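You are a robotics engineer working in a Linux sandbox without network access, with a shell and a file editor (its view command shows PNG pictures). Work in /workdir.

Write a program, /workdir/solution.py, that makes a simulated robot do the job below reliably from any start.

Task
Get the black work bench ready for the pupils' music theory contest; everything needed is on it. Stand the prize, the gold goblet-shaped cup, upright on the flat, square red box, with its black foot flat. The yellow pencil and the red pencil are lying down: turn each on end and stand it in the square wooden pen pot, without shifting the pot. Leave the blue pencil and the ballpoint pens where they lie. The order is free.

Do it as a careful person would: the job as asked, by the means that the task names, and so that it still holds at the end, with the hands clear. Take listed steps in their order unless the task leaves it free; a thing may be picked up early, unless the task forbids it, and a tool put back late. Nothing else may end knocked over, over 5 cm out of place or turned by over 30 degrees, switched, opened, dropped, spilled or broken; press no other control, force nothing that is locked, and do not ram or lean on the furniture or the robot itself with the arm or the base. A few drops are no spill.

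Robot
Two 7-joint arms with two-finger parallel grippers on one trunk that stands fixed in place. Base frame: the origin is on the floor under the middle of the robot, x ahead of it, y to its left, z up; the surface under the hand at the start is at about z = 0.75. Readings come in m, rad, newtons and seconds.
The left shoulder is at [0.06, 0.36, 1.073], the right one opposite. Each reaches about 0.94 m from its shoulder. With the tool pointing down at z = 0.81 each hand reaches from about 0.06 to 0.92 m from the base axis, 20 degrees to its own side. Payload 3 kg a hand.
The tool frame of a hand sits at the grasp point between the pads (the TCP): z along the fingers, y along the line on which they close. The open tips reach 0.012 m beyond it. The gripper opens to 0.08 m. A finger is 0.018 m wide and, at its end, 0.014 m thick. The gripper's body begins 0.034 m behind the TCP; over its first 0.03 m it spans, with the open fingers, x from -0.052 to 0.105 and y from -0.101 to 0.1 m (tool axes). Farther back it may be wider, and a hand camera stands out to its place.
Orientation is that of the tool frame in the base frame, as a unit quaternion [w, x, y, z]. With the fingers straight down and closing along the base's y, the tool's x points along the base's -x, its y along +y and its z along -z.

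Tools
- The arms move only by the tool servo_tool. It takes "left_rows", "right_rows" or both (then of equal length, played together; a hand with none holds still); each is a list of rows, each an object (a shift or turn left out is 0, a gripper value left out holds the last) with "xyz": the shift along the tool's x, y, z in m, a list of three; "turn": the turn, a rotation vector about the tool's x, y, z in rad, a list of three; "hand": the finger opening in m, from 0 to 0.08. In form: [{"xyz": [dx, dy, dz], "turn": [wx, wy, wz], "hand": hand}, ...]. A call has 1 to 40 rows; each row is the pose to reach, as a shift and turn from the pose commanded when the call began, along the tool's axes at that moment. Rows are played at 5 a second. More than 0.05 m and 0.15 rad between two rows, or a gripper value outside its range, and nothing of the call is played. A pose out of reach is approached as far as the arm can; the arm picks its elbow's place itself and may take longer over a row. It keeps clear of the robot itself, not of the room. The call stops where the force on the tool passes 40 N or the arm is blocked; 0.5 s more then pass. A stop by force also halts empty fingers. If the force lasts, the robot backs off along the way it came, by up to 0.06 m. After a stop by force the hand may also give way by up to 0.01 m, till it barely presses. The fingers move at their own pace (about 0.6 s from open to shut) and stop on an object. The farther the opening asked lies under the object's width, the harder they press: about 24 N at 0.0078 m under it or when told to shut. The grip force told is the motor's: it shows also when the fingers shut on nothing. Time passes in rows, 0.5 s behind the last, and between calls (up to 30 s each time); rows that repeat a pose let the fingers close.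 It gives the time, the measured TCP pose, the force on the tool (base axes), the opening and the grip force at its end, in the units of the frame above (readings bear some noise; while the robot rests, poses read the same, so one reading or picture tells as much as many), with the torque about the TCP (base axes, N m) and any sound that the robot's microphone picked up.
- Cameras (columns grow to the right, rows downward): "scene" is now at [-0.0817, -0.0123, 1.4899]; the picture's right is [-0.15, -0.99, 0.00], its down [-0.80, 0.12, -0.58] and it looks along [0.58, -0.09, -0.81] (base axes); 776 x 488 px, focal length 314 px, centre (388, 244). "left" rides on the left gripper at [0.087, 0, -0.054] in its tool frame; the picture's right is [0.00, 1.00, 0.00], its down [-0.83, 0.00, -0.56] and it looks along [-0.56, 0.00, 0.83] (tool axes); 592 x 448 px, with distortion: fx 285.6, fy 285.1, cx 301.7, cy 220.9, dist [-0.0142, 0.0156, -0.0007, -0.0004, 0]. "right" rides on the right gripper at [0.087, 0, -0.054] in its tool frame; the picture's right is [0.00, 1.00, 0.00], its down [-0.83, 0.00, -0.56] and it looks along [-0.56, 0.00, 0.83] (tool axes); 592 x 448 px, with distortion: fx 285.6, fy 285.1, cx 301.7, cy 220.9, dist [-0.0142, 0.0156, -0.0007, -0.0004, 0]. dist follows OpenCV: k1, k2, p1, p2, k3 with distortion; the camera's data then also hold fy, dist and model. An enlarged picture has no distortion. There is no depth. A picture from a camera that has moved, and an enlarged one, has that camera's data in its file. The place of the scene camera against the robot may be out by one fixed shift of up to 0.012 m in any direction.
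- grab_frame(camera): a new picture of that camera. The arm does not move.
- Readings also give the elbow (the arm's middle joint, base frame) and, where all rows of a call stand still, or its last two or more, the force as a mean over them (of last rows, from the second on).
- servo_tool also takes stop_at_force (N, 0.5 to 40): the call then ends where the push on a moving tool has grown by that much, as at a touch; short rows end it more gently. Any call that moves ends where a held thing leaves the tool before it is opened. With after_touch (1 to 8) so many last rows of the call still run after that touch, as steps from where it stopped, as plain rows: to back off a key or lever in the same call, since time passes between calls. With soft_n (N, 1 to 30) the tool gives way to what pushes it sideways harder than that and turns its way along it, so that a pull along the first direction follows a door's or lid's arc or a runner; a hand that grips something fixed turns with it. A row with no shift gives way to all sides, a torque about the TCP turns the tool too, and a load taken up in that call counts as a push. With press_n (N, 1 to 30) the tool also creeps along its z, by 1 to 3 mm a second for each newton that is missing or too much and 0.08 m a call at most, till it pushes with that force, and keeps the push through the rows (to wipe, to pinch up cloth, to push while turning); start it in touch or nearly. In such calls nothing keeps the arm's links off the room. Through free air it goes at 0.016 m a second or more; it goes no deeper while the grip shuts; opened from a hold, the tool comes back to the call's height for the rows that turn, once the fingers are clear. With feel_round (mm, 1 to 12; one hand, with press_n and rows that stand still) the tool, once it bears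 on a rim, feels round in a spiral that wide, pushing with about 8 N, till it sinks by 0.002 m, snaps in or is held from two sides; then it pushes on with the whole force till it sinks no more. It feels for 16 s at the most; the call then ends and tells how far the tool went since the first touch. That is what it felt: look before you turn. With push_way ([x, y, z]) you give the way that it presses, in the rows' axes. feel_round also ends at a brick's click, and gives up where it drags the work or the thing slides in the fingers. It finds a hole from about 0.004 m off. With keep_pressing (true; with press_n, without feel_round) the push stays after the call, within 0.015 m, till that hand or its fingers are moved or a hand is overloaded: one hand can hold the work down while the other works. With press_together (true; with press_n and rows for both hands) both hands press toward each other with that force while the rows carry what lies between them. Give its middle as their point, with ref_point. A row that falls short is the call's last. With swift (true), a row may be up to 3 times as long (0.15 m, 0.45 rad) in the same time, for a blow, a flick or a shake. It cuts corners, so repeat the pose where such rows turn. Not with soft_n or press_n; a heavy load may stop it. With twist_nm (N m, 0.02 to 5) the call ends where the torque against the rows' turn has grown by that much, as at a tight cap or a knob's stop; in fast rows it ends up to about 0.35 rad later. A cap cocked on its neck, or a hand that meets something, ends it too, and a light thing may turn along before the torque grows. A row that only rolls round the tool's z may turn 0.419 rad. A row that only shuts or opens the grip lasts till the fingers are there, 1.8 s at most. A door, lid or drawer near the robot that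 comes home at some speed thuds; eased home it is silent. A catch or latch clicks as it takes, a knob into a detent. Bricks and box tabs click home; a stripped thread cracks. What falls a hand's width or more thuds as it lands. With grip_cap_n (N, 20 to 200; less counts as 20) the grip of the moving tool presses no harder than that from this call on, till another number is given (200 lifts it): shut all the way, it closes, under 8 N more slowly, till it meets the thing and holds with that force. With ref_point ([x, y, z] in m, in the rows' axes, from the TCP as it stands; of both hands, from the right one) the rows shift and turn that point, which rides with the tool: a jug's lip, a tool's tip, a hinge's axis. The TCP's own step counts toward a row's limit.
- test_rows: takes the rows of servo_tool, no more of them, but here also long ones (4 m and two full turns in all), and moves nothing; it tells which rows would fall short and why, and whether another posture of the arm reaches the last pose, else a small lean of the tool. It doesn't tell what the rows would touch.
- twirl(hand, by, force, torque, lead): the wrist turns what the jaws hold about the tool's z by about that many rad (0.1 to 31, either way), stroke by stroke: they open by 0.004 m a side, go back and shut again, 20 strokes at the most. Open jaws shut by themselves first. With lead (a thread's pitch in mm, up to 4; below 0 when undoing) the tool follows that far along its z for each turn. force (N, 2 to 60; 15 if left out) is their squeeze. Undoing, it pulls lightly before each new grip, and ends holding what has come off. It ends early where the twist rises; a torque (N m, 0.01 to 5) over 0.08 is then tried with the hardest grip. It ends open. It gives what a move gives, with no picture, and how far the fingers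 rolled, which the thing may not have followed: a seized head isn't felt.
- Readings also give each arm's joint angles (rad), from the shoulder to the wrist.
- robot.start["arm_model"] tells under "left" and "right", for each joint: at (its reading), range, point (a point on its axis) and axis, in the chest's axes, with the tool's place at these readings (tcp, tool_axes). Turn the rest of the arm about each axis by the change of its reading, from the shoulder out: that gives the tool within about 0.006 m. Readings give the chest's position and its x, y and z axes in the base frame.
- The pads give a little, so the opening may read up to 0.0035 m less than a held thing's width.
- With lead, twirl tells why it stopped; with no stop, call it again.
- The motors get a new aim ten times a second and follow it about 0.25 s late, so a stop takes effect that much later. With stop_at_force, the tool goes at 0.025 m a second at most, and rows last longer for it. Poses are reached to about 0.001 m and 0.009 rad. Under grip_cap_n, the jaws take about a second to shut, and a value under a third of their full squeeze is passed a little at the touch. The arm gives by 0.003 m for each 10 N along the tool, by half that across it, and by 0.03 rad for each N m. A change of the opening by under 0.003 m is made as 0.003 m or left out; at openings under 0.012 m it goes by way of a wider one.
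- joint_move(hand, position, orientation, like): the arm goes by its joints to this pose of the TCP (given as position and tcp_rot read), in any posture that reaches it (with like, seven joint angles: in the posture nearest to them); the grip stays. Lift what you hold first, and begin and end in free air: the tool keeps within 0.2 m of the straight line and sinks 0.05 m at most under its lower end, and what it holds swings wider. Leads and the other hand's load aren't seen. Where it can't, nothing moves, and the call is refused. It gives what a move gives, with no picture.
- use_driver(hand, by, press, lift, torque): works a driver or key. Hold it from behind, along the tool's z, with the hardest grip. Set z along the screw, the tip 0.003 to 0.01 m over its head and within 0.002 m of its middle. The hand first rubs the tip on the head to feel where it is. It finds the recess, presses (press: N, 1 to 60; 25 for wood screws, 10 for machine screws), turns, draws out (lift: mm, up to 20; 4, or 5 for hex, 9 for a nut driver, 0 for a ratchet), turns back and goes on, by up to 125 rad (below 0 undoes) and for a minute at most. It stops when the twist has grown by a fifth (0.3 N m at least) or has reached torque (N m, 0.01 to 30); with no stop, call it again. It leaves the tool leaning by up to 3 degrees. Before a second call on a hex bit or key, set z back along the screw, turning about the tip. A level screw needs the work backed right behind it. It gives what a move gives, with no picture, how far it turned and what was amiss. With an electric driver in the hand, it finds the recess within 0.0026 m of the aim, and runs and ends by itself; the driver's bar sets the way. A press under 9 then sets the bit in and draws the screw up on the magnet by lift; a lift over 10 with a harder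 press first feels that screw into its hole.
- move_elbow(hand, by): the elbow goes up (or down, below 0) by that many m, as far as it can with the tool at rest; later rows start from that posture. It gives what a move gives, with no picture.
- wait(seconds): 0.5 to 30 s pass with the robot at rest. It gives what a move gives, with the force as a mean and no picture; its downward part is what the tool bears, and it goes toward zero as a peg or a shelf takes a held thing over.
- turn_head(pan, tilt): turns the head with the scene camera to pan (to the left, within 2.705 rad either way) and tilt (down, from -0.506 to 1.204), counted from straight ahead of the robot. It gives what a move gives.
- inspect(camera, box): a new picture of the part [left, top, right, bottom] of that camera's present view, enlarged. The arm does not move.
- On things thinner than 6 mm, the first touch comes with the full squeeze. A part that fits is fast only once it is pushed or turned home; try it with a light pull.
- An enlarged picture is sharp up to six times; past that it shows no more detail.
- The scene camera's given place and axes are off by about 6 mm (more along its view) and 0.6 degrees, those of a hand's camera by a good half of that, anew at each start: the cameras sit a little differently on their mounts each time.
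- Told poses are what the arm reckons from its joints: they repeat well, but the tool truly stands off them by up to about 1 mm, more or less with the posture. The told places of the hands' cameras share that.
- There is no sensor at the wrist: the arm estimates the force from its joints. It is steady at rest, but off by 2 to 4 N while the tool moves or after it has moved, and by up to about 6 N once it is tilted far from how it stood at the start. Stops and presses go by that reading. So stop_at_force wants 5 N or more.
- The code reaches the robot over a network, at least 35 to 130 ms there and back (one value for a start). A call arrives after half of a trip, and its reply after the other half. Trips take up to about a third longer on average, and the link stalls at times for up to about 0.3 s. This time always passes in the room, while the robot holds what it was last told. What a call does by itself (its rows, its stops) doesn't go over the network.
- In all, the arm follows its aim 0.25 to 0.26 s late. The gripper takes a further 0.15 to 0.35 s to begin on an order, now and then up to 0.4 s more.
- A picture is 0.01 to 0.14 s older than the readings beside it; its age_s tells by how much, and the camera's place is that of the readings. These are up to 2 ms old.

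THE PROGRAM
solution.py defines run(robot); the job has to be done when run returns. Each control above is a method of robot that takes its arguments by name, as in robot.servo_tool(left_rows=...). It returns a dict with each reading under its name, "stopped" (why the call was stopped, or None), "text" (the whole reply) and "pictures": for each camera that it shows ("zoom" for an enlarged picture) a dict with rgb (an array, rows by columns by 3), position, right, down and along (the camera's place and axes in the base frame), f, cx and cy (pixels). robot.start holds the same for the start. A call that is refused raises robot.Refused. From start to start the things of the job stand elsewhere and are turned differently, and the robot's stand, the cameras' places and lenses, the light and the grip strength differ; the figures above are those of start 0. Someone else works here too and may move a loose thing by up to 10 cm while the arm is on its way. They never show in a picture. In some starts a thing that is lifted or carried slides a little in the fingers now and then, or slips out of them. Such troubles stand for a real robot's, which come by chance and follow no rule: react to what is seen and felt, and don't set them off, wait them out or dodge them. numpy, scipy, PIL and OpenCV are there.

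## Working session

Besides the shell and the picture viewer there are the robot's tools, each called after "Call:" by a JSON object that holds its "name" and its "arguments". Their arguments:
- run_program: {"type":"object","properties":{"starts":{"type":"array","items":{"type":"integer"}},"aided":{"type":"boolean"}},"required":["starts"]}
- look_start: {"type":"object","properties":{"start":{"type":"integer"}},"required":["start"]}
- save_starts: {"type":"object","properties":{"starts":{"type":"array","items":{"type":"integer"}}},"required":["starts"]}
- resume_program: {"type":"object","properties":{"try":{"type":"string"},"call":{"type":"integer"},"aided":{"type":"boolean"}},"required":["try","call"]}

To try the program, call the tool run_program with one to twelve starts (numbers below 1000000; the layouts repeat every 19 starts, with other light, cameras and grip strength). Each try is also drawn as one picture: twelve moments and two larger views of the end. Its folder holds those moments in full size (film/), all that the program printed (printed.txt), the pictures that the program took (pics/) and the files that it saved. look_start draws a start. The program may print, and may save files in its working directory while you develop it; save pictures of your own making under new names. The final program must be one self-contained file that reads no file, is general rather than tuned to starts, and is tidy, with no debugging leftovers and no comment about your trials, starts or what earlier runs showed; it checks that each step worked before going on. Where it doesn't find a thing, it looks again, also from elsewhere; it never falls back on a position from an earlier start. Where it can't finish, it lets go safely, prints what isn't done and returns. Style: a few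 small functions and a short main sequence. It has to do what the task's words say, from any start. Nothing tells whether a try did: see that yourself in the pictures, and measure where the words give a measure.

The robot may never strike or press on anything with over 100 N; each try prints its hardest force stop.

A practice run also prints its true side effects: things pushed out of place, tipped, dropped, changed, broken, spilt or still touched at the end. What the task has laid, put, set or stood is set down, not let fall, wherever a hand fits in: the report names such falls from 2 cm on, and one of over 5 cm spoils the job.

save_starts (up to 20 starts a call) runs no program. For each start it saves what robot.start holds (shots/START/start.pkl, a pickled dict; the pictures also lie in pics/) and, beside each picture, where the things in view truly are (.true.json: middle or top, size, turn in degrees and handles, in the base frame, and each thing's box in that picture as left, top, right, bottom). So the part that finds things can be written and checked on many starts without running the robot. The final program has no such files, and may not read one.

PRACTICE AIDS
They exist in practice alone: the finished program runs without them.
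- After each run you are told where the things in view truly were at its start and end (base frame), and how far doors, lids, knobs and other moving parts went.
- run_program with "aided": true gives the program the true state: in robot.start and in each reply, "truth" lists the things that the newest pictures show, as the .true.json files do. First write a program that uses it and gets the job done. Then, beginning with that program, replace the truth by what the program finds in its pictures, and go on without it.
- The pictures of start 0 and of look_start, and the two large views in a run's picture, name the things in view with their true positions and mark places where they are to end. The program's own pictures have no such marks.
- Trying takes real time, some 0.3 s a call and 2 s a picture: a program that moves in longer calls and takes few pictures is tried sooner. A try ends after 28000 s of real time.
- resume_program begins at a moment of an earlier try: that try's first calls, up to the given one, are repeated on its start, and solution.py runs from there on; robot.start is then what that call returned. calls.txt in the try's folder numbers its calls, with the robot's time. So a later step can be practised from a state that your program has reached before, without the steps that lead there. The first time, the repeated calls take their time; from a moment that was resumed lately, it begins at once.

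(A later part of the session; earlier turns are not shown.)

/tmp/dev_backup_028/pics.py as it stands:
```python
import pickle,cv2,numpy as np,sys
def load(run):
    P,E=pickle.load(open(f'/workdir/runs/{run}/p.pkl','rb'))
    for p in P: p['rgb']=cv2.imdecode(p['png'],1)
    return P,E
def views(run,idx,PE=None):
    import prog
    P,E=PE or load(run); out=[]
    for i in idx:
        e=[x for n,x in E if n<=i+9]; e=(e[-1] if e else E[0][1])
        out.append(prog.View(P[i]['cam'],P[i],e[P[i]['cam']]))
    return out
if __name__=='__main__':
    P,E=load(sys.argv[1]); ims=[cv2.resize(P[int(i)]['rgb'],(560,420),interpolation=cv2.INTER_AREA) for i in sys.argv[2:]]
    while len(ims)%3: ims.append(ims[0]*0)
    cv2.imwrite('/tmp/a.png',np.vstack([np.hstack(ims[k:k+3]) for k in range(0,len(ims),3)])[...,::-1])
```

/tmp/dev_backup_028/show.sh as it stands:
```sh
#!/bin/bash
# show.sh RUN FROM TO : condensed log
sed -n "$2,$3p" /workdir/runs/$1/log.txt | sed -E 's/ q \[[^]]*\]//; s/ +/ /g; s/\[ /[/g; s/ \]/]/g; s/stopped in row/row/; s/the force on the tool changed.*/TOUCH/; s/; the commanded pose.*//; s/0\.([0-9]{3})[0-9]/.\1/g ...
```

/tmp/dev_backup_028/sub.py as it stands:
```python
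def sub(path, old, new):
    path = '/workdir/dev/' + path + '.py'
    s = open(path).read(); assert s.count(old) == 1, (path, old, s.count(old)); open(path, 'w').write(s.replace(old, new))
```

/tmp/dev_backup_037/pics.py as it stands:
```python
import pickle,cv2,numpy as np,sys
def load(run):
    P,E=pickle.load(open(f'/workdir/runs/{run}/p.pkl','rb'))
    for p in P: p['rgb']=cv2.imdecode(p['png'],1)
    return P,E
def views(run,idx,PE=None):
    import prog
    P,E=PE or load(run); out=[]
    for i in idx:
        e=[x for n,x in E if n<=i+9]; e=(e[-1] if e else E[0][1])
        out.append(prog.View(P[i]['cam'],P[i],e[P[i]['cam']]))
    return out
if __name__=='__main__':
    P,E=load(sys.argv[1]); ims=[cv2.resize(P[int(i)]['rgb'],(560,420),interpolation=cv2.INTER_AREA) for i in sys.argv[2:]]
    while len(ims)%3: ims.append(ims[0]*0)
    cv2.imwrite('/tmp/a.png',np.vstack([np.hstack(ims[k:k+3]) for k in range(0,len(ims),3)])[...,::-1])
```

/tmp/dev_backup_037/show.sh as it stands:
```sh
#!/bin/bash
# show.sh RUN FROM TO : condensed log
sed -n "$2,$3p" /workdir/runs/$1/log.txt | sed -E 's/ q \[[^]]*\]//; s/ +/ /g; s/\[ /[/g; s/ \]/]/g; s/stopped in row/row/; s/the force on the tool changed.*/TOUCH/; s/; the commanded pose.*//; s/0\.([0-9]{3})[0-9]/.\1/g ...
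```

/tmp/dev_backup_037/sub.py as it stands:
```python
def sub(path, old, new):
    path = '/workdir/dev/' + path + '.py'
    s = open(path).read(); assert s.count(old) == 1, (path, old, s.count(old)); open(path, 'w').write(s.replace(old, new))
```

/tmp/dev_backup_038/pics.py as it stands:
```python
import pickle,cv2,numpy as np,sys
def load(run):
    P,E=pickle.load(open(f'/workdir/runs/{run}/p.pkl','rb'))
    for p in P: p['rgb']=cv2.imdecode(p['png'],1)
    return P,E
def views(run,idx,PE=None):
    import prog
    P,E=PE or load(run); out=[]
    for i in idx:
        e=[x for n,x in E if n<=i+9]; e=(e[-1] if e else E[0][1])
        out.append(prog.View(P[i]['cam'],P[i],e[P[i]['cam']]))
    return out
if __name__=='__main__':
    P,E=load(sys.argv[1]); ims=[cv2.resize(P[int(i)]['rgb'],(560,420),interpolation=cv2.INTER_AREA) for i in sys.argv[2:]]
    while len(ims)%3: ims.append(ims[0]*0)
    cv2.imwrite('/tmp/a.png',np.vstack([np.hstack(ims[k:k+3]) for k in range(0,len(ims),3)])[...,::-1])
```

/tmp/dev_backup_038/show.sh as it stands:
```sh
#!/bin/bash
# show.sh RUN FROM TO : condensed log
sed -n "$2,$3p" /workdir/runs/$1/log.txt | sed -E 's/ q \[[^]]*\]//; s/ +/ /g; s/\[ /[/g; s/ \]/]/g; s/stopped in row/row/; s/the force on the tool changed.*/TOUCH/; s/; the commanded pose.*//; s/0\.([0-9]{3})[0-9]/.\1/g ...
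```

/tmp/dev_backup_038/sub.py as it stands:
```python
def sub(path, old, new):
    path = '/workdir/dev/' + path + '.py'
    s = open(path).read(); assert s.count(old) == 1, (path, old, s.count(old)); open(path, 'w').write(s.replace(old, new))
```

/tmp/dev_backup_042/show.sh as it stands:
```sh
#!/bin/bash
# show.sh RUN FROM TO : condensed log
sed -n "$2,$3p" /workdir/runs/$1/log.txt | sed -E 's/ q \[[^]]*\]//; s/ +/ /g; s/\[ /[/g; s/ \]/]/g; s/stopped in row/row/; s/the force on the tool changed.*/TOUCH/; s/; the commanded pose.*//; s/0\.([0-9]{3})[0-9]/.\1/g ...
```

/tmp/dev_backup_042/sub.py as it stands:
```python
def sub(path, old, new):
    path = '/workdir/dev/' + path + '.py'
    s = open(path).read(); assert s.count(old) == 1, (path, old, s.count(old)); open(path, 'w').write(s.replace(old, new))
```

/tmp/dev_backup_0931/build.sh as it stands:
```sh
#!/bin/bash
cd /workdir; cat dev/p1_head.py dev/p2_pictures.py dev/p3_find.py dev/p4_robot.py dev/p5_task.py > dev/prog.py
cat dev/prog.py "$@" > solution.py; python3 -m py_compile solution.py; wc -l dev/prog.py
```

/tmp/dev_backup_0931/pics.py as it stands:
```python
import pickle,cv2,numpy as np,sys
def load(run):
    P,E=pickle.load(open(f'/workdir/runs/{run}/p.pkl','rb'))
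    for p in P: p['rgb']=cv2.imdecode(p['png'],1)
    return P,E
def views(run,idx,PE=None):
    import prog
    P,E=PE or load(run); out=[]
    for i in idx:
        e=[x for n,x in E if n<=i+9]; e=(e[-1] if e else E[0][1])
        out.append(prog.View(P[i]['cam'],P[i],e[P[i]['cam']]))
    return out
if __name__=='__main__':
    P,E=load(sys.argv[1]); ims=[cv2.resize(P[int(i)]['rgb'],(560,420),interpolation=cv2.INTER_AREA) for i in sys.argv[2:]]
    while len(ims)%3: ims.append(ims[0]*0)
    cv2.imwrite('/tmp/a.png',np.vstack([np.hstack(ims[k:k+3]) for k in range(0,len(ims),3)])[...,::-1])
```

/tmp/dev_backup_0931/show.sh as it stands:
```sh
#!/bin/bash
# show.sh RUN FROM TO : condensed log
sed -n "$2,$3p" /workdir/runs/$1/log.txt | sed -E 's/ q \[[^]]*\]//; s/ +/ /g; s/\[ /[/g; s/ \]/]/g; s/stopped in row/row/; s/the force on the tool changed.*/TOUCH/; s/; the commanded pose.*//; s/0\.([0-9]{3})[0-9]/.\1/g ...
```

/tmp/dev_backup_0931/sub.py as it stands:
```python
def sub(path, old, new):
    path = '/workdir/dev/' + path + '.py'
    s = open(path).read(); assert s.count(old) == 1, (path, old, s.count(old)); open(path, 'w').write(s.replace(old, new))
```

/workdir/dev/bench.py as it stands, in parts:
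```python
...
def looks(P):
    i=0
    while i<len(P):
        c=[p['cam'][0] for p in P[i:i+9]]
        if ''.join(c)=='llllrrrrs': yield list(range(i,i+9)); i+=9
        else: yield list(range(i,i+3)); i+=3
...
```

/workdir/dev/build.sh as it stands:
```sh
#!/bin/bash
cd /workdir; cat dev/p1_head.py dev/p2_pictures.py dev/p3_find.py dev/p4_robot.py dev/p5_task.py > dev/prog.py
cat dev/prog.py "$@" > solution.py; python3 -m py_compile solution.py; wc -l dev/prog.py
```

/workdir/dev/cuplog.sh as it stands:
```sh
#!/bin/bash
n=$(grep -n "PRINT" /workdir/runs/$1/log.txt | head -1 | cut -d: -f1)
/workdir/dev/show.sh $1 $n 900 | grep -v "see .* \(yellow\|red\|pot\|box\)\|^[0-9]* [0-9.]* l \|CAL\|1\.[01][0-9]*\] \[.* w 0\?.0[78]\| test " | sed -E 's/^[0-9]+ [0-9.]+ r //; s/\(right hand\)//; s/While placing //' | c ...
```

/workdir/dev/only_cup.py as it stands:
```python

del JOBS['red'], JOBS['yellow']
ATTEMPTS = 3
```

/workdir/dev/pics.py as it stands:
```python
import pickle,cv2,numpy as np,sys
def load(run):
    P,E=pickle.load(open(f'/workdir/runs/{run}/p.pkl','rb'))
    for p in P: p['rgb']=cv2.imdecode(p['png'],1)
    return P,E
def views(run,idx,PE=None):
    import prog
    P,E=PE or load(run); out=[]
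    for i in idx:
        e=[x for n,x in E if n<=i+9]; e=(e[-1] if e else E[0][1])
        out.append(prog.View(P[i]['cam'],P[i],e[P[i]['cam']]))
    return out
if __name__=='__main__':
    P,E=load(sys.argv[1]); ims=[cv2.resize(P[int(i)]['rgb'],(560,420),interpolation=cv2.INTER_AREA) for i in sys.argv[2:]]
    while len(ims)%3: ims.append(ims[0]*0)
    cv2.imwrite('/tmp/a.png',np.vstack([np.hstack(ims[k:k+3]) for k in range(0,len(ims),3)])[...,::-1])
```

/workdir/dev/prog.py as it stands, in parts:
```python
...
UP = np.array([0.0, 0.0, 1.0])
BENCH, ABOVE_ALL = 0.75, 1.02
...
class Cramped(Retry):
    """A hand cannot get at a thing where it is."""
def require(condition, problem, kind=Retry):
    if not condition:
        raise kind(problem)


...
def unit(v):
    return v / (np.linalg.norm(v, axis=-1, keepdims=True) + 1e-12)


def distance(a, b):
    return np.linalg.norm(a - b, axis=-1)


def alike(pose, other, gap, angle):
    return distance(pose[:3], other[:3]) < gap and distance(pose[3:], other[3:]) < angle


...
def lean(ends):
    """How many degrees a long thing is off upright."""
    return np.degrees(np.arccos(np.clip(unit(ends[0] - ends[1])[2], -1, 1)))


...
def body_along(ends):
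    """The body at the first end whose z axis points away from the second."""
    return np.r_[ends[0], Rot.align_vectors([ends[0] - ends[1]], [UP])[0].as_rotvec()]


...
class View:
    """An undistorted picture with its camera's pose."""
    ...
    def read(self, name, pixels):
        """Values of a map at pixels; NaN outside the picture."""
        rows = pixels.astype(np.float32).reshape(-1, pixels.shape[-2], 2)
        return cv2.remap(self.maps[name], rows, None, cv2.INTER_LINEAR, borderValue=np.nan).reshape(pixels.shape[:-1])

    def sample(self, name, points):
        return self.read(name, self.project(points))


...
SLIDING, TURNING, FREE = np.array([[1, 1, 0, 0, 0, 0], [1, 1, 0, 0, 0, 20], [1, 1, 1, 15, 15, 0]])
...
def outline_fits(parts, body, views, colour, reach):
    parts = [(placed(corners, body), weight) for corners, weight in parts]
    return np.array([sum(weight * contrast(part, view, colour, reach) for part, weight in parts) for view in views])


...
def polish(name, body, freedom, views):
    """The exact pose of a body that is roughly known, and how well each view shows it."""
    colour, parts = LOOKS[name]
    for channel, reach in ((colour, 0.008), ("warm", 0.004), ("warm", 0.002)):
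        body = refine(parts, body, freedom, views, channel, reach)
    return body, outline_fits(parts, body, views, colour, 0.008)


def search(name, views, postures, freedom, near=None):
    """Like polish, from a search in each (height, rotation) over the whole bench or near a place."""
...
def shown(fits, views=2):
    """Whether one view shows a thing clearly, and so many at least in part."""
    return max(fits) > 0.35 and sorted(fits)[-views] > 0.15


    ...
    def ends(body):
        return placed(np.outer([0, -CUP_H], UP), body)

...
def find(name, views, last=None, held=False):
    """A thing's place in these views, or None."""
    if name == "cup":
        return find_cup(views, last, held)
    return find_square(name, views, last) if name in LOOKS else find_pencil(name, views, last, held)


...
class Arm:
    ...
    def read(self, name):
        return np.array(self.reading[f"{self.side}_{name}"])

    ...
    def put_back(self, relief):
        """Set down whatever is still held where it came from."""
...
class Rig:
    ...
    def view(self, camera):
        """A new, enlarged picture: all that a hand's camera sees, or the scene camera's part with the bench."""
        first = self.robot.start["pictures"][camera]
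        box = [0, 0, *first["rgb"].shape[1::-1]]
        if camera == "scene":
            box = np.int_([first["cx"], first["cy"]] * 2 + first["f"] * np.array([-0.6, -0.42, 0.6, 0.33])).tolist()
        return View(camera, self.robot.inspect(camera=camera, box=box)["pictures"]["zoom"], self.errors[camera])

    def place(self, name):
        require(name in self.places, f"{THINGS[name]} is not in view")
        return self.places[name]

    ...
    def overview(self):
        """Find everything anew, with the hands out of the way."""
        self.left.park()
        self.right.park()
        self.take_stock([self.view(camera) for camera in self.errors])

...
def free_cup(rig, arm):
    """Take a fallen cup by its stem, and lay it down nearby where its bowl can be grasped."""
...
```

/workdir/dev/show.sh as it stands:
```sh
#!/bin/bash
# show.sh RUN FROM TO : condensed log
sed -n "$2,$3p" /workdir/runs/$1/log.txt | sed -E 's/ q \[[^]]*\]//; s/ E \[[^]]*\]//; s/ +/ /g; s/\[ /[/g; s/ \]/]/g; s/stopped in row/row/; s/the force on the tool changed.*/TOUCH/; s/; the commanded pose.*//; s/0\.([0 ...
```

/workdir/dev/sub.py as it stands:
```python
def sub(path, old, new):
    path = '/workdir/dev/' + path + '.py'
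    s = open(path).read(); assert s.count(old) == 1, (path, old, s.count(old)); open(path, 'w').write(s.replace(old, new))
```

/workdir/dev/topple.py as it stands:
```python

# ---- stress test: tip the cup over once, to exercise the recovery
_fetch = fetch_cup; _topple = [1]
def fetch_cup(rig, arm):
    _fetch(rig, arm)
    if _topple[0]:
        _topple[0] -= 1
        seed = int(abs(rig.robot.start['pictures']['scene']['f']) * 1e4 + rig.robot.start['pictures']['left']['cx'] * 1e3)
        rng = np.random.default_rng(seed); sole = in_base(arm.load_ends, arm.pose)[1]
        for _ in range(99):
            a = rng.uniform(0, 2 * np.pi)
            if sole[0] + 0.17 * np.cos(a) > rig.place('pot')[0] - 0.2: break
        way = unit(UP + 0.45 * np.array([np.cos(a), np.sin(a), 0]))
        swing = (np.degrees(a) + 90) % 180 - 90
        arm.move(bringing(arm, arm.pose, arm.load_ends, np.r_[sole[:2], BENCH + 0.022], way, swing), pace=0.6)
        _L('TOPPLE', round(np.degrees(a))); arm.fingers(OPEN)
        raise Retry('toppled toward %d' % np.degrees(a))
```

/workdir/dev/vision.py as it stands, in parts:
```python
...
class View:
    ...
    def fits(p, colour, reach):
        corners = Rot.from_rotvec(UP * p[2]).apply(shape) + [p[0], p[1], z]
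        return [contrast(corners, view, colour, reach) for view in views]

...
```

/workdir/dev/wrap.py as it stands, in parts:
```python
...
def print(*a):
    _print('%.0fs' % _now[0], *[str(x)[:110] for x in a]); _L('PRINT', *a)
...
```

View /tmp/a.png

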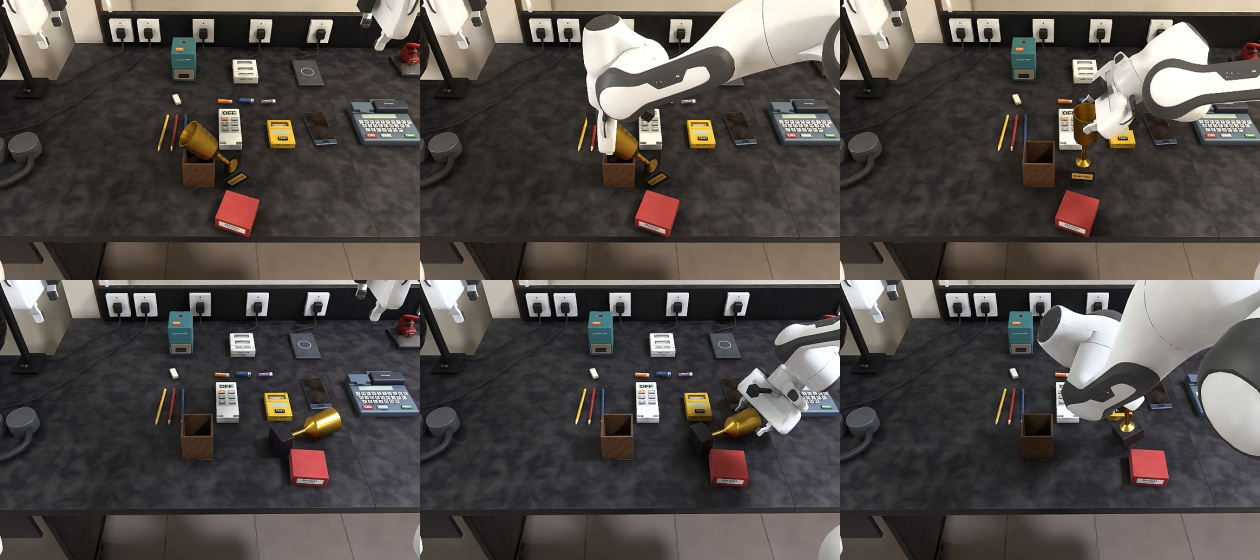

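```bash
cd /workdir && python3 - <<'E'
import glob,re
v=[]
for d in glob.glob('runs/0[2-5]*/log.txt'):
    L=[l for l in open(d) if re.search(r'see \d+ box',l)]
    if L:
        m=re.search(r' (-?\d+)/(-?\d+)/(-?\d+) ',L[-1])
        if m: v.append(sorted(map(int,m.groups()))[::-1][:2])
print(len(v),sorted(v)[:12])
E
cat > /tmp/f1.py <<'E'
import sys,glob; sys.path.insert(0,'/workdir/dev')
from bench import *
cv2.setNumThreads(1)
runs=sorted(p.split('/')[3] for p in glob.glob('/workdir/runs/0[2-9]*/p.pkl') if int(p.split('/')[3][:3])>=27 and p.split('/')[3][:3] not in ('049','051'))[int(sys.argv[1])::2]
for run in runs:
    P,E=load(run); out=run
    Ls=list(looks(P)); sel=[l for l in Ls if len(l)==9][:3]+[Ls[-1]]
    for idx in sel:
        e=[x for n,x in E if n<=idx[-1]+1][-1] if '050' not in run else E[1][1]
        V=[View(P[i]['cam'],P[i],e[P[i]['cam']]) for i in idx]
        log=open(f'/workdir/runs/{run}/log.txt').read()
        for n in ('cup','box'):
            m=re.search(r'see %d %s \[(.*?)\]'%(idx[-1] if '050' not in run else 20,n),log)
            if not m: continue
            ref=np.array(m[1].split(),float); LF.clear(); th=find(n,V,None)
            c=None if th is None else th.mean(0) if n=='cup' else th[:3]+[0,0,0.017]
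            if c is None or distance(c,ref)>0.006 or (n=='cup' and ref[2]>0.849 and lean(th)>1): out+=' | %d/%d %s %s %s'%(idx[-1],len(idx),n,'NONE' if c is None else '%.0fmm L%.0f'%(1000*distance(c,ref),lean(th) if n=='cup' else 0),'/'.join('%d'%(100*x) for x in LF[-1]))
    if out!=run: print(out,flush=True)
print(len(runs),'runs')
E
export OMP_NUM_THREADS=1 OPENBLAS_NUM_THREADS=1; time (python3 /tmp/f1.py 0 > /tmp/o1 &  python3 /tmp/f1.py 1 > /tmp/o2; wait); cat /tmp/o1 /tmp/o2
```

```text
49 [[39, 38], [42, 41], [42, 41], [42, 41], [43, 40], [45, 44], [48, 42], [49, 41], [49, 41], [49, 46], [50, 43], [50, 45]]Traceback (most recent call last):
  File "/tmp/f1.py", line 13, in <module>
    m=re.search(r'see %d %s \[(.*?)\]'%(idx[-1] if '050' not in run else 20,n),log)
      ^^
NameError: name 're' is not defined. Did you mean: 'e'? Or did you forget to import 're'?
Traceback (most recent call last):
  File "/tmp/f1.py", line 13, in <module>
    m=re.search(r'see %d %s \[(.*?)\]'%(idx[-1] if '050' not in run else 20,n),log)
      ^^
NameError: name 're' is not defined. Did you mean: 'e'? Or did you forget to import 're'?

real	0m1.663s
user	0m2.810s
sys	0m0.345s
```

```bash
sed -i 's/^import sys,glob;/import sys,glob,re;/' /tmp/f1.py; export OMP_NUM_THREADS=1 OPENBLAS_NUM_THREADS=1; time (python3 /tmp/f1.py 0 > /tmp/o1 &  python3 /tmp/f1.py 1 > /tmp/o2; wait); cat /tmp/o1 /tmp/o2
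```

```text
029_start5008 | 38/9 box NONE 0/0/15/8/12/21/3/9/5
052_start0 | 38/9 cup 342mm L92 40/21/12/20/45/24/38/21/35
18 runs
027_start117 | 38/9 box NONE 11/0/7/0/18/14/13/0/11
050_start90018 | 17/9 box NONE 0/0/3/16/8/10/8/4/7
18 runs
real	2m25.903s
user	4m41.763s
sys	0m1.202s
```

```bash
cd /workdir/dev && python3 - <<'E'
from sub import sub
sub('p3_find','''        cover = np.nansum([view.sample(colour, points) for view in views], (0, 2))
''','''        samples = np.hstack([view.sample(colour, points) for view in views])
        cover = np.nansum(samples, 1) / (np.isfinite(samples).sum(1) + len(inside))
''')
sub('p3_find','''        return outline_fits([main], body, views, colour, 0.02).sum()
''','''        return np.sort(outline_fits([main], body, views, colour, 0.02))[-3:].sum()
''')
sub('p3_find','''        if shown(fits, views=1):
            steadied = (body + last) / 2 if shown(fits) else last
            return steadied if alike(body, last, 0.008, 0.2) else body
''','''        if alike(body, last, 0.008, 0.2) and shown(1.4 * fits, views=1):
            return (body + last) / 2 if shown(fits) else last
        if shown(fits, views=1):
            return body
''')
sub('p3_find','''    if fits.sum() < 0.8 * other_fits.sum():
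''','''    if np.linalg.norm(fits) < 0.8 * np.linalg.norm(other_fits) and ends(other)[:, 2].min() > BENCH - 0.01:
''')
E
export OMP_NUM_THREADS=1 OPENBLAS_NUM_THREADS=1; time (python3 /tmp/f1.py 0 > /tmp/o1 &  python3 /tmp/f1.py 1 > /tmp/o2; wait); cat /tmp/o1 /tmp/o2
```

```text
029_start5008 | 38/9 box NONE 0/0/15/8/12/21/3/9/5
18 runs
18 runs
real	2m19.345s
user	4m33.459s
sys	0m0.961s
```

```bash
cd /workdir/dev && python3 - <<'E'
from sub import sub
sub('p3_find','''        body, fits = (search("cup", views, upright, SLIDING, near=last[0]) if lean(last) < 10
                      else polish("cup", body_along(last), FREE, views))
''','''        as_before = (upright, SLIDING) if lean(last) < 10 else ([(last[0, 2] - BENCH, body_along(last)[3:])], FREE)
        body, fits = search("cup", views, *as_before, near=last[0])
''')
sub('p5_task','''            arm.put_back(relief)
            rig.places["cup"] = laid
            return rig.overview()
''','''            arm.put_back(relief)
            return
''')
sub('p5_task','''    if grasp_on_fallen(rig, arm, rig.place("cup"), bowl=True) is None:
        free_cup(rig, arm)
    grasp = grasp_on_fallen(rig, arm, rig.place("cup"), bowl=True)
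    require(grasp is not None, "no grasp on the fallen cup's bowl has room and is in reach")
''','''    grasp = grasp_on_fallen(rig, arm, rig.place("cup"), bowl=True)
    if grasp is None:
        free_cup(rig, arm)
        raise Cramped("no grasp on the fallen cup's bowl had room and was in reach")
''')
sub('p5_task','rig.attempts[name] // 2','rig.attempts[name] // 3')
E
cat > stem.py <<'E'

# ---- stress test: pretend that the bowl is hemmed in where it first lies
_gof = grasp_on_fallen; _first = []
def grasp_on_fallen(rig, arm, cup, bowl):
    if not _first: _first.append(cup[0])
    if bowl and distance(cup[0], _first[0]) < 0.045 and rig.attempts['cup'] == 2: return None
    return _gof(rig, arm, cup, bowl)
E
sed -i 's/ATTEMPTS = 3/ATTEMPTS = 5/' only_cup.py; ./build.sh dev/wrap.py dev/only_cup.py
```

```text
1015 dev/prog.py
```

Call:
{"name": "resume_program", "arguments": {"try": "045_start90011", "call": 43}}

```text
start 90011: the program ran to its end; ended at 162 s after 59 calls; force stops 0; side effects: none; picture: runs/053_start90011/film.png
truly, at the start (base frame, m): cup trophy middle [0.487, -0.071, 0.85], turned -84.0 degrees; medal box middle [0.483, -0.27, 0.767], turned 0.0 degrees; pencil middle [0.71, 0.152, 0.754], turned -6.0 degrees; pencil middle [0.71, 0.117, 0.754], turned -2.0 degrees; battery tester test key middle [0.663, -0.22, 0.774], slid to -0.0 (shut 0.0, open 0.003); pen pot middle [0.54, 0.03, 0.795], turned 0.0 degrees; air conditioner remote battery cover middle [0.654, -0.06, 0.78], turned to 0.0 degrees (shut 0.0, open 115.0); battery tester middle [0.698, -0.22, 0.761], turned -90.0 degrees; mobile phone home key middle [0.666, -0.357, 0.759], slid to -0.0 (shut 0.0, open 0.001); air conditioner remote timer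 key middle [0.702, -0.076, 0.774], slid to -0.0 (shut 0.0, open 0.003); air conditioner remote cooler key middle [0.702, -0.044, 0.774], slid to -0.0 (shut 0.0, open 0.003); air conditioner remote swing key middle [0.726, -0.076, 0.774], slid to -0.0 (shut 0.0, open 0.003); air conditioner remote warmer key middle [0.726, -0.044, 0.774], slid to -0.0 (shut 0.0, open 0.003); air conditioner remote middle [0.72, -0.06, 0.761], turned -90.0 degrees; air conditioner remote mode key middle [0.75, -0.076, 0.774], slid to -0.0 (shut 0.0, open 0.003); mobile phone middle [0.73, -0.35, 0.754], turned -84.0 degrees
truly, at the end (base frame, m): cup trophy middle [0.481, -0.271, 0.885], turned -84.0 degrees; medal box middle [0.483, -0.27, 0.767], turned 0.0 degrees; pencil middle [0.71, 0.152, 0.754], turned -6.0 degrees; pencil middle [0.71, 0.117, 0.754], turned -2.0 degrees; mobile phone home key middle [0.666, -0.357, 0.759], slid to -0.0 (shut 0.0, open 0.001); label printer power key middle [0.674, -0.494, 0.776], slid to -0.0 (shut 0.0, open 0.003); battery tester test key middle [0.663, -0.22, 0.774], slid to -0.0 (shut 0.0, open 0.003); mobile phone middle [0.73, -0.35, 0.754], turned -84.0 degrees; battery tester middle [0.698, -0.22, 0.761], turned -90.0 degrees; label printer clear key middle [0.674, -0.54, 0.776], slid to -0.0 (shut 0.0, open 0.003); battery tester bay spring middle [0.73, -0.195, 0.768], slid to -0.0 (shut 0.0, open 0.003); label printer battery cover middle [0.801, -0.505, 0.782], turned to 0.0 degrees (shut 0.0, open 115.0); label printer middle [0.762, -0.56, 0.771], turned -90.0 degrees; headphones middle [0.572, 0.595, 0.77], turned 100.0 degrees; label printer print key middle [0.674, -0.615, 0.776], slid to -0.0 (shut 0.0, open 0.003)
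truly, parts that move: battery tester test key slides from 0 (shut) to 3 (open) mm: -0 at the start, -0 to -0 on the way, -0 at the end; air conditioner remote battery cover turns from 0 (shut) to 115 (open) degrees: 0 at the start, 0 to 0 on the way, 0 at the end; mobile phone home key slides from 0 (shut) to 1 (open) mm: -0 at the start, -0 to -0 on the way, -0 at the end; air conditioner remote timer key slides from 0 (shut) to 3 (open) mm: -0 at the start, -0 to -0 on the way, -0 at the end; air conditioner remote cooler key slides from 0 (shut) to 3 (open) mm: -0 at the start, -0 to -0 on the way, -0 at the end; air conditioner remote swing key slides from 0 (shut) to 3 (open) mm: -0 at the start, -0 to -0 on the way, -0 at the end; air conditioner remote warmer key slides from 0 (shut) to 3 (open) mm: -0 at the start, -0 to -0 on the way, -0 at the end; air conditioner remote mode key slides from 0 (shut) to 3 (open) mm: -0 at the start, -0 to -0 on the way, -0 at the end
162s All in place.
```

```bash
cd /workdir && dev/show.sh 053_start90011 1 900 | grep -v "see .* \(yellow\|red\|pot\|box\)\|^[0-9]* [0-9.]* l \|CAL\|1\.[01][0-9]*\] \[.* w 0\?.0[78]" | sed -E 's/^[0-9]+ [0-9.]+ r //; s/\(right hand\)//; s/While placing //' | cut -c1-130 | head -70
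```

```text
 see 8 cup [.484 -.145 0.85] lean 0 hd 0 24/11/5/66/84/66/24/64/63 2.7s
 see 11 cup [.484 -0.146 0.85] lean 0 hd 0 0.1s
18 [.484 -.146 .926] [0.3 -0.1 0.1] F [1.5, 0.6, 1.3] w .079 0.0 7 
 see 14 cup [.486 -0.146 0.85] lean 0 hd 0 0.1s
2 [.484 -.146 .925] [0.2 -0.1 -0.1] F [1.8, 1.3, 0.5] w .068 21.2 
3 [.484 -.146 0.938] [0.2 -0.1 0.] F [2.0, 0.8, -2.2] w .068 21.6 
3 [.483 -.146 0.942] [0.2 -0.2 0.] F [0.6, 0.4, -3.7] w .068 21.7 
5 [.484 -.146 .978] [0.2 -0.1 0.] F [0.1, 1.2, -3.4] w .068 22.2 
 see 17 cup [.486 -.146 .903] lean 0 hd -90 57/56/62 0.3s
9 [.480 -.269 .977] [0.3 -0.1 -0.5] F [0.7, -0.1, -2.3] w .068 22.0 
 see 20 cup [.482 -.269 .902] lean 0 hd 110 63/48/63 0.2s
3 [.480 -.270 .975] [0.3 -0.1 -0.5] F [1.7, -0.8, -3.7] w .068 22.4 
21 [.480 -.270 .960] [0.3 -0.1 -0.5] F [1.7, 0.5, -2.4] w .068 22.1 7 row 12 : TOUCH
10 [.480 -.270 .959] [0.3 -0.1 -0.5] F [2.2, -1.5, -2.6] w .068 21.6 7 row 3 : TOUCH
2 [.480 -.270 .959] [0.2 -0.1 -0.5] F [2.4, -1.3, 0.3] w .079 0.1 
 see 23 cup [.477 -.270 0.885] lean 0 hd 0 0.1s
PRINT All in place.
cpu 13.13661081 calls 55 pics 24
```

```bash
cd /workdir/dev && python3 - <<'E'
from sub import sub
sub('topple','''        way = unit(''','''        if distance(rig.place('box')[:2], np.array([0.483, -0.27])) < 0.005: a = np.radians(96); _first.append(UP)
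        way = unit(''')
sub('topple','''_topple = [1]''','''_topple = [1]; _first = []''')
print(90011%19)
E
./build.sh dev/wrap.py dev/only_cup.py dev/topple.py dev/stem.py
```

```text
8
1015 dev/prog.py
```

Call:
{"name": "run_program", "arguments": {"starts": [8,4,5], "aided": true}}

```text
start 8: the program ran to its end; ended at 266 s after 144 calls; force stops 0; side effects: trophy tipped; picture: runs/054_start8/film.png
truly, at the start (base frame, m): cup trophy middle [0.487, -0.071, 0.85], turned -84.0 degrees; medal box middle [0.483, -0.27, 0.767], turned 0.0 degrees; pencil middle [0.71, 0.152, 0.754], turned -6.0 degrees; pencil middle [0.71, 0.117, 0.754], turned -2.0 degrees; battery tester test key middle [0.663, -0.22, 0.774], slid to -0.0 (shut 0.0, open 0.003); battery tester middle [0.698, -0.22, 0.761], turned -90.0 degrees; mobile phone home key middle [0.666, -0.357, 0.759], slid to -0.0 (shut 0.0, open 0.001); air conditioner remote battery cover middle [0.654, -0.06, 0.78], turned to 0.0 degrees (shut 0.0, open 115.0); battery tester bay spring middle [0.73, -0.195, 0.768], slid to -0.0 (shut 0.0, open 0.003); air conditioner remote timer key middle [0.702, -0.076, 0.774], slid to -0.0 (shut 0.0, open 0.003); pen pot middle [0.54, 0.03, 0.795], turned 0.0 degrees; mobile phone middle [0.73, -0.35, 0.754], turned -84.0 degrees; air conditioner remote swing key middle [0.726, -0.076, 0.774], slid to -0.0 (shut 0.0, open 0.003); air conditioner remote cooler key middle [0.702, -0.044, 0.774], slid to -0.0 (shut 0.0, open 0.003); air conditioner remote middle [0.72, -0.06, 0.761], turned -90.0 degrees; air conditioner remote mode key middle [0.75, -0.076, 0.774], slid to -0.0 (shut 0.0, open 0.003)
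truly, at the end (base frame, m): cup trophy middle [0.46, -0.016, 0.784], turned -170.0 degrees; medal box middle [0.483, -0.27, 0.767], turned 0.0 degrees; pencil middle [0.71, 0.152, 0.754], turned -6.0 degrees; pencil middle [0.71, 0.117, 0.754], turned -2.0 degrees; mobile phone home key middle [0.666, -0.357, 0.759], slid to -0.0 (shut 0.0, open 0.001); label printer power key middle [0.674, -0.494, 0.776], slid to -0.0 (shut 0.0, open 0.003); label printer letter z key middle [0.699, -0.492, 0.776], slid to -0.0 (shut 0.0, open 0.003); label printer letter a key middle [0.717, -0.487, 0.776], slid to -0.0 (shut 0.0, open 0.003); label printer letter q key middle [0.735, -0.482, 0.776], slid to -0.0 (shut 0.0, open 0.003); mobile phone middle [0.73, -0.35, 0.754], turned -84.0 degrees; battery tester test key middle [0.663, -0.22, 0.774], slid to -0.0 (shut 0.0, open 0.003); label printer letter x key middle [0.699, -0.509, 0.776], slid to -0.0 (shut 0.0, open 0.003); label printer letter s key middle [0.717, -0.504, 0.776], slid to -0.0 (shut 0.0, open 0.003); label printer letter w key middle [0.735, -0.499, 0.776], slid to -0.0 (shut 0.0, open 0.003); label printer letter c key middle [0.699, -0.526, 0.776], slid to -0.0 (shut 0.0, open 0.003); label printer letter d key middle [0.717, -0.521, 0.776], slid to -0.0 (shut 0.0, open 0.003)
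truly, parts that move: battery tester test key slides from 0 (shut) to 3 (open) mm: -0 at the start, -0 to -0 on the way, -0 at the end; mobile phone home key slides from 0 (shut) to 1 (open) mm: -0 at the start, -0 to -0 on the way, -0 at the end; air conditioner remote battery cover turns from 0 (shut) to 115 (open) degrees: 0 at the start, 0 to 0 on the way, 0 at the end; battery tester bay spring slides from 0 (shut) to 3 (open) mm: -0 at the start, -0 to -0 on the way, -0 at the end; air conditioner remote timer key slides from 0 (shut) to 3 (open) mm: -0 at the start, -0 to -0 on the way, -0 at the end; air conditioner remote swing key slides from 0 (shut) to 3 (open) mm: -0 at the start, -0 to -0 on the way, -0 at the end; air conditioner remote cooler key slides from 0 (shut) to 3 (open) mm: -0 at the start, -0 to -0 on the way, -0 at the end; air conditioner remote mode key slides from 0 (shut) to 3 (open) mm: -0 at the start, -0 to -0 on the way, -0 at the end
73s While placing the cup: toppled toward 96
112s While placing the cup: no grasp on the fallen cup has room and is in reach
153s While placing the cup: no grasp on the fallen cup has room and is in reach
191s While placing the cup: no grasp on the fallen cup has room and is in reach
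228s While placing the cup: no grasp on the fallen cup has room and is in reach
266s Not in place: the cup

start 4: the program ran to its end; ended at 234 s after 133 calls; force stops 0; side effects: none; picture: runs/054_start4/film.png
truly, at the start (base frame, m): cup trophy middle [0.652, -0.22, 0.85], turned -108.0 degrees; medal box middle [0.491, -0.254, 0.767], turned -3.0 degrees; pencil middle [0.81, 0.252, 0.754], turned -6.0 degrees; pencil middle [0.81, 0.217, 0.754], turned -2.0 degrees; pen pot middle [0.64, 0.13, 0.795], turned 0.0 degrees; battery tester test key middle [0.763, -0.12, 0.774], slid to -0.0 (shut 0.0, open 0.003); mobile phone home key middle [0.766, -0.257, 0.759], slid to -0.0 (shut 0.0, open 0.001); battery tester middle [0.798, -0.12, 0.761], turned -90.0 degrees
truly, at the end (base frame, m): cup trophy middle [0.492, -0.258, 0.885], turned -178.0 degrees; medal box middle [0.491, -0.254, 0.767], turned -3.0 degrees; pencil middle [0.81, 0.252, 0.754], turned -6.0 degrees; pencil middle [0.81, 0.217, 0.754], turned -2.0 degrees; label printer power key middle [0.774, -0.394, 0.776], slid to -0.0 (shut 0.0, open 0.003); label printer clear key middle [0.774, -0.44, 0.776], slid to -0.0 (shut 0.0, open 0.003); label printer letter z key middle [0.799, -0.392, 0.776], slid to -0.0 (shut 0.0, open 0.003); label printer letter x key middle [0.799, -0.409, 0.776], slid to -0.0 (shut 0.0, open 0.003); label printer letter c key middle [0.799, -0.426, 0.776], slid to -0.0 (shut 0.0, open 0.003); label printer letter a key middle [0.817, -0.387, 0.776], slid to -0.0 (shut 0.0, open 0.003); label printer letter v key middle [0.799, -0.443, 0.776], slid to -0.0 (shut 0.0, open 0.003); label printer letter s key middle [0.817,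 -0.404, 0.776], slid to -0.0 (shut 0.0, open 0.003); label printer letter d key middle [0.817, -0.421, 0.776], slid to -0.0 (shut 0.0, open 0.003); label printer letter f key middle [0.817, -0.438, 0.776], slid to -0.0 (shut 0.0, open 0.003); label printer letter q key middle [0.835, -0.382, 0.776], slid to -0.0 (shut 0.0, open 0.003); label printer letter w key middle [0.835, -0.399, 0.776], slid to -0.0 (shut 0.0, open 0.003)
truly, parts that move: battery tester test key slides from 0 (shut) to 3 (open) mm: -0 at the start, -0 to -0 on the way, -0 at the end; mobile phone home key slides from 0 (shut) to 1 (open) mm: -0 at the start, -0 to -0 on the way, -0 at the end; label printer power key slides from 0 (shut) to 3 (open) mm: -0 at the start, -0 to -0 on the way, -0 at the end; label printer clear key slides from 0 (shut) to 3 (open) mm: -0 at the start, -0 to -0 on the way, -0 at the end; label printer letter z key slides from 0 (shut) to 3 (open) mm: -0 at the start, -0 to -0 on the way, -0 at the end; label printer letter x key slides from 0 (shut) to 3 (open) mm: -0 at the start, -0 to -0 on the way, -0 at the end; label printer letter c key slides from 0 (shut) to 3 (open) mm: -0 at the start, -0 to -0 on the way, -0 at the end; label printer letter a key slides from 0 (shut) to 3 (open) mm: -0 at the start, -0 to -0 on the way, -0 at the end
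74s While placing the cup: toppled toward 110
148s While placing the cup: no grasp on the fallen cup's bowl had room and was in reach
233s All in place.

start 5: the program ran to its end; ended at 274 s after 147 calls; force stops 0; side effects: trophy tipped; trophy on the floor; picture: runs/054_start5/film.png
truly, at the start (base frame, m): cup trophy middle [0.444, -0.221, 0.85], turned -68.0 degrees; medal box middle [0.608, -0.102, 0.767], turned 148.0 degrees; pencil middle [0.76, 0.202, 0.754], turned -6.0 degrees; pencil middle [0.76, 0.167, 0.754], turned -2.0 degrees; battery tester test key middle [0.713, -0.17, 0.774], slid to -0.0 (shut 0.0, open 0.003); pen pot middle [0.59, 0.08, 0.795], turned 0.0 degrees; air conditioner remote battery cover middle [0.704, -0.01, 0.78], turned to 0.0 degrees (shut 0.0, open 115.0); battery tester middle [0.748, -0.17, 0.761], turned -90.0 degrees; mobile phone home key middle [0.716, -0.307, 0.759], slid to -0.0 (shut 0.0, open 0.001); air conditioner remote timer key middle [0.752, -0.026, 0.774], slid to -0.0 (shut 0.0, open 0.003); air conditioner remote cooler key middle [0.752, 0.006, 0.774], slid to -0.0 (shut 0.0, open 0.003); air conditioner remote swing key middle [0.776, -0.026, 0.774], slid to -0.0 (shut 0.0, open 0.003); mobile phone middle [0.78, -0.3, 0.754], turned -84.0 degrees
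truly, at the end (base frame, m): medal box middle [0.608, -0.102, 0.767], turned 148.0 degrees; pencil middle [0.76, 0.202, 0.754], turned -6.0 degrees; pencil middle [0.76, 0.167, 0.754], turned -2.0 degrees; label printer power key middle [0.724, -0.444, 0.776], slid to -0.0 (shut 0.0, open 0.003); label printer letter z key middle [0.749, -0.442, 0.776], slid to -0.0 (shut 0.0, open 0.003); label printer letter a key middle [0.767, -0.437, 0.776], slid to -0.0 (shut 0.0, open 0.003); label printer letter x key middle [0.749, -0.459, 0.776], slid to -0.0 (shut 0.0, open 0.003); mobile phone home key middle [0.716, -0.307, 0.759], slid to -0.0 (shut 0.0, open 0.001); label printer letter s key middle [0.767, -0.454, 0.776], slid to -0.0 (shut 0.0, open 0.003); label printer letter q key middle [0.785, -0.432, 0.776], slid to -0.0 (shut 0.0, open 0.003); label printer clear key middle [0.724, -0.49, 0.776], slid to -0.0 (shut 0.0, open 0.003); label printer letter c key middle [0.749, -0.476, 0.776], slid to -0.0 (shut 0.0, open 0.003); label printer letter w key middle [0.785, -0.449, 0.776], slid to -0.0 (shut 0.0, open 0.003); label printer letter d key middle [0.767, -0.471, 0.776], slid to -0.0 (shut 0.0, open 0.003); label printer letter v key middle [0.749, -0.493, 0.776], slid to -0.0 (shut 0.0, open 0.003); label printer letter e key middle [0.785, -0.466, 0.776], slid to -0.0 (shut 0.0, open 0.003)
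truly, parts that move: battery tester test key slides from 0 (shut) to 3 (open) mm: -0 at the start, -0 to -0 on the way, -0 at the end; air conditioner remote battery cover turns from 0 (shut) to 115 (open) degrees: 0 at the start, 0 to 0 on the way, 0 at the end; mobile phone home key slides from 0 (shut) to 1 (open) mm: -0 at the start, -0 to -0 on the way, -0 at the end; air conditioner remote timer key slides from 0 (shut) to 3 (open) mm: -0 at the start, -0 to -0 on the way, -0 at the end; air conditioner remote cooler key slides from 0 (shut) to 3 (open) mm: -0 at the start, -0 to -0 on the way, -0 at the end; air conditioner remote swing key slides from 0 (shut) to 3 (open) mm: -0 at the start, -0 to -0 on the way, -0 at the end; label printer power key slides from 0 (shut) to 3 (open) mm: -0 at the start, -0 to -0 on the way, -0 at the end; label printer letter z key slides from 0 (shut) to 3 (open) mm: -0 at the start, -0 to -0 on the way, -0 at the end
76s While placing the cup: toppled toward 108
117s While placing the cup: the cup is not in view
156s While placing the cup: the cup is not in view
193s While placing the cup: the cup is not in view
232s While placing the cup: the cup is not in view
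274s Not in place: the cup
```

```bash
cd /workdir && dev/cuplog.sh 054_start4 | head -18;  dev/cuplog.sh 054_start8 | head -3; grep -m3 " test " runs/054_start8/log.txt; grep -B2 -A3 TOPPLE runs/054_start5/log.txt | cut -c1-110; cd dev; python3 - <<'E'
from pics import *
ims=[]
for run,idx in (('054_start8',(23,22)),('054_start5',(23,))):
    P,E=load(run); ims+=[cv2.resize(P[i]['rgb'],(420,280),interpolation=cv2.INTER_AREA) for i in idx]
cv2.imwrite('/tmp/a.png',np.hstack(ims)[...,::-1])
E
```

```text
PRINT the cup: toppled toward 110
 see 23 cup [.607 -.091 .784] lean 89 hd 92 76/69/62/54/79/77/84/53/83 ERR [-1. 3. 0.] -177/89 3.3s
2 [.659 -0.36 1.1302] [90.2 5.1 -0.1] F [1.1, -1.5, 0.2] w .039 0.1 
18 [.609 -.119 0.864] [91.9 0.8 0.1] F [0.5, -1.3, -0.6] w .039 0.1 
 see 26 cup [.606 -.090 .784] lean 90 hd 92 ERR [-2. 5. 1.] -177/89 0.3s
3 [.609 -.119 .865] [91.8 0.8 0.1] F [1.0, -1.5, -0.9] w .039 0.1 
3 [.606 -.118 .865] [91.8 0.2 0.2] F [1.3, -0.6, -0.6] w .039 0.0 
18 [.608 -0.119 0.791] [91.8 0.2 -0.1] F [0.6, 0.9, 1.9] w .039 0.0 7 
 see 29 cup [0.606 -.085 .782] lean 91 hd 92 ERR [-2. 10. -1.] -177/89 0.4s
2 [.608 -0.119 .791] [91.9 0.2 -0.1] F [0.5, 0.8, 1.8] w .011 43.7 
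6 [.607 -.119 .847] [91.7 0. 0.] F [1.1, -0.5, -3.4] w .011 42.7 
5 [.659 -.124 .842] [91.9 1. -0.6] F [1.0, 0.0, -4.0] w .011 43.4 
17 [.660 -.124 .790] [91.9 1. -0.6] F [1.1, -0.2, -2.7] w .011 43.1 7 row 16 : TOUCH
4 [.659 -.124 .791] [91.9 1.1 -0.5] F [1.2, -0.8, -1.9] w .011 42.5 7 row 4 : TOUCH
2 [.659 -.124 .791] [91.9 1.2 -0.6] F [1.7, -0.4, 0.2] w .079 0.1 
PRINT the cup: no grasp on the fallen cup's bowl had room and was in reach
 see 38 cup [.658 -.096 .784] lean 89 hd 91 ERR [-1. 3. 1.] -178/89 0.9s
21 [.657 -.008 .868] [91. -28.5 -0.1] F [-0.1, 1.1, 1.6] w .079 0.0 
PRINT the cup: toppled toward 96
 see 23 cup [.459 -.014 .783] lean 89 hd 100 45/43/24/53/44/27/18/36/64 ERR [-1. 2. -0.] -170/89 3.3s
PRINT the cup: no grasp on the fallen cup has room and is in reach
39 69.4 r 5 [ 0.5068 -0.1775  0.9776] [-0.  -0.5  0.3] F [-1.5, -0.2, -3.6] w 0.0686 26.4 q [-1.88  0.1   2.26
40 74.1 r 21 [ 0.4836 -0.1075  0.9316] [-71.4  24.1   0.1] F [-0.6, 2.4, -3.3] w 0.0686 26.9 q [-1.45 -0.24  2
TOPPLE 108
41 75.5 r 2 [ 0.4836 -0.1073  0.9317] [-71.4  24.1   0.1] F [-2.1, 1.6, 0.6] w 0.0799 0.2 q [-1.45 -0.23  2.08
PRINT While placing the cup: toppled toward 108
42 76.2 l 0 [0.6605 0.3603 1.1302] [-90.1   5.3   0.1] F [0.4, -0.6, 1.8] w 0.0799 0.0 q [-1.24  0.55  1.48  1
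```

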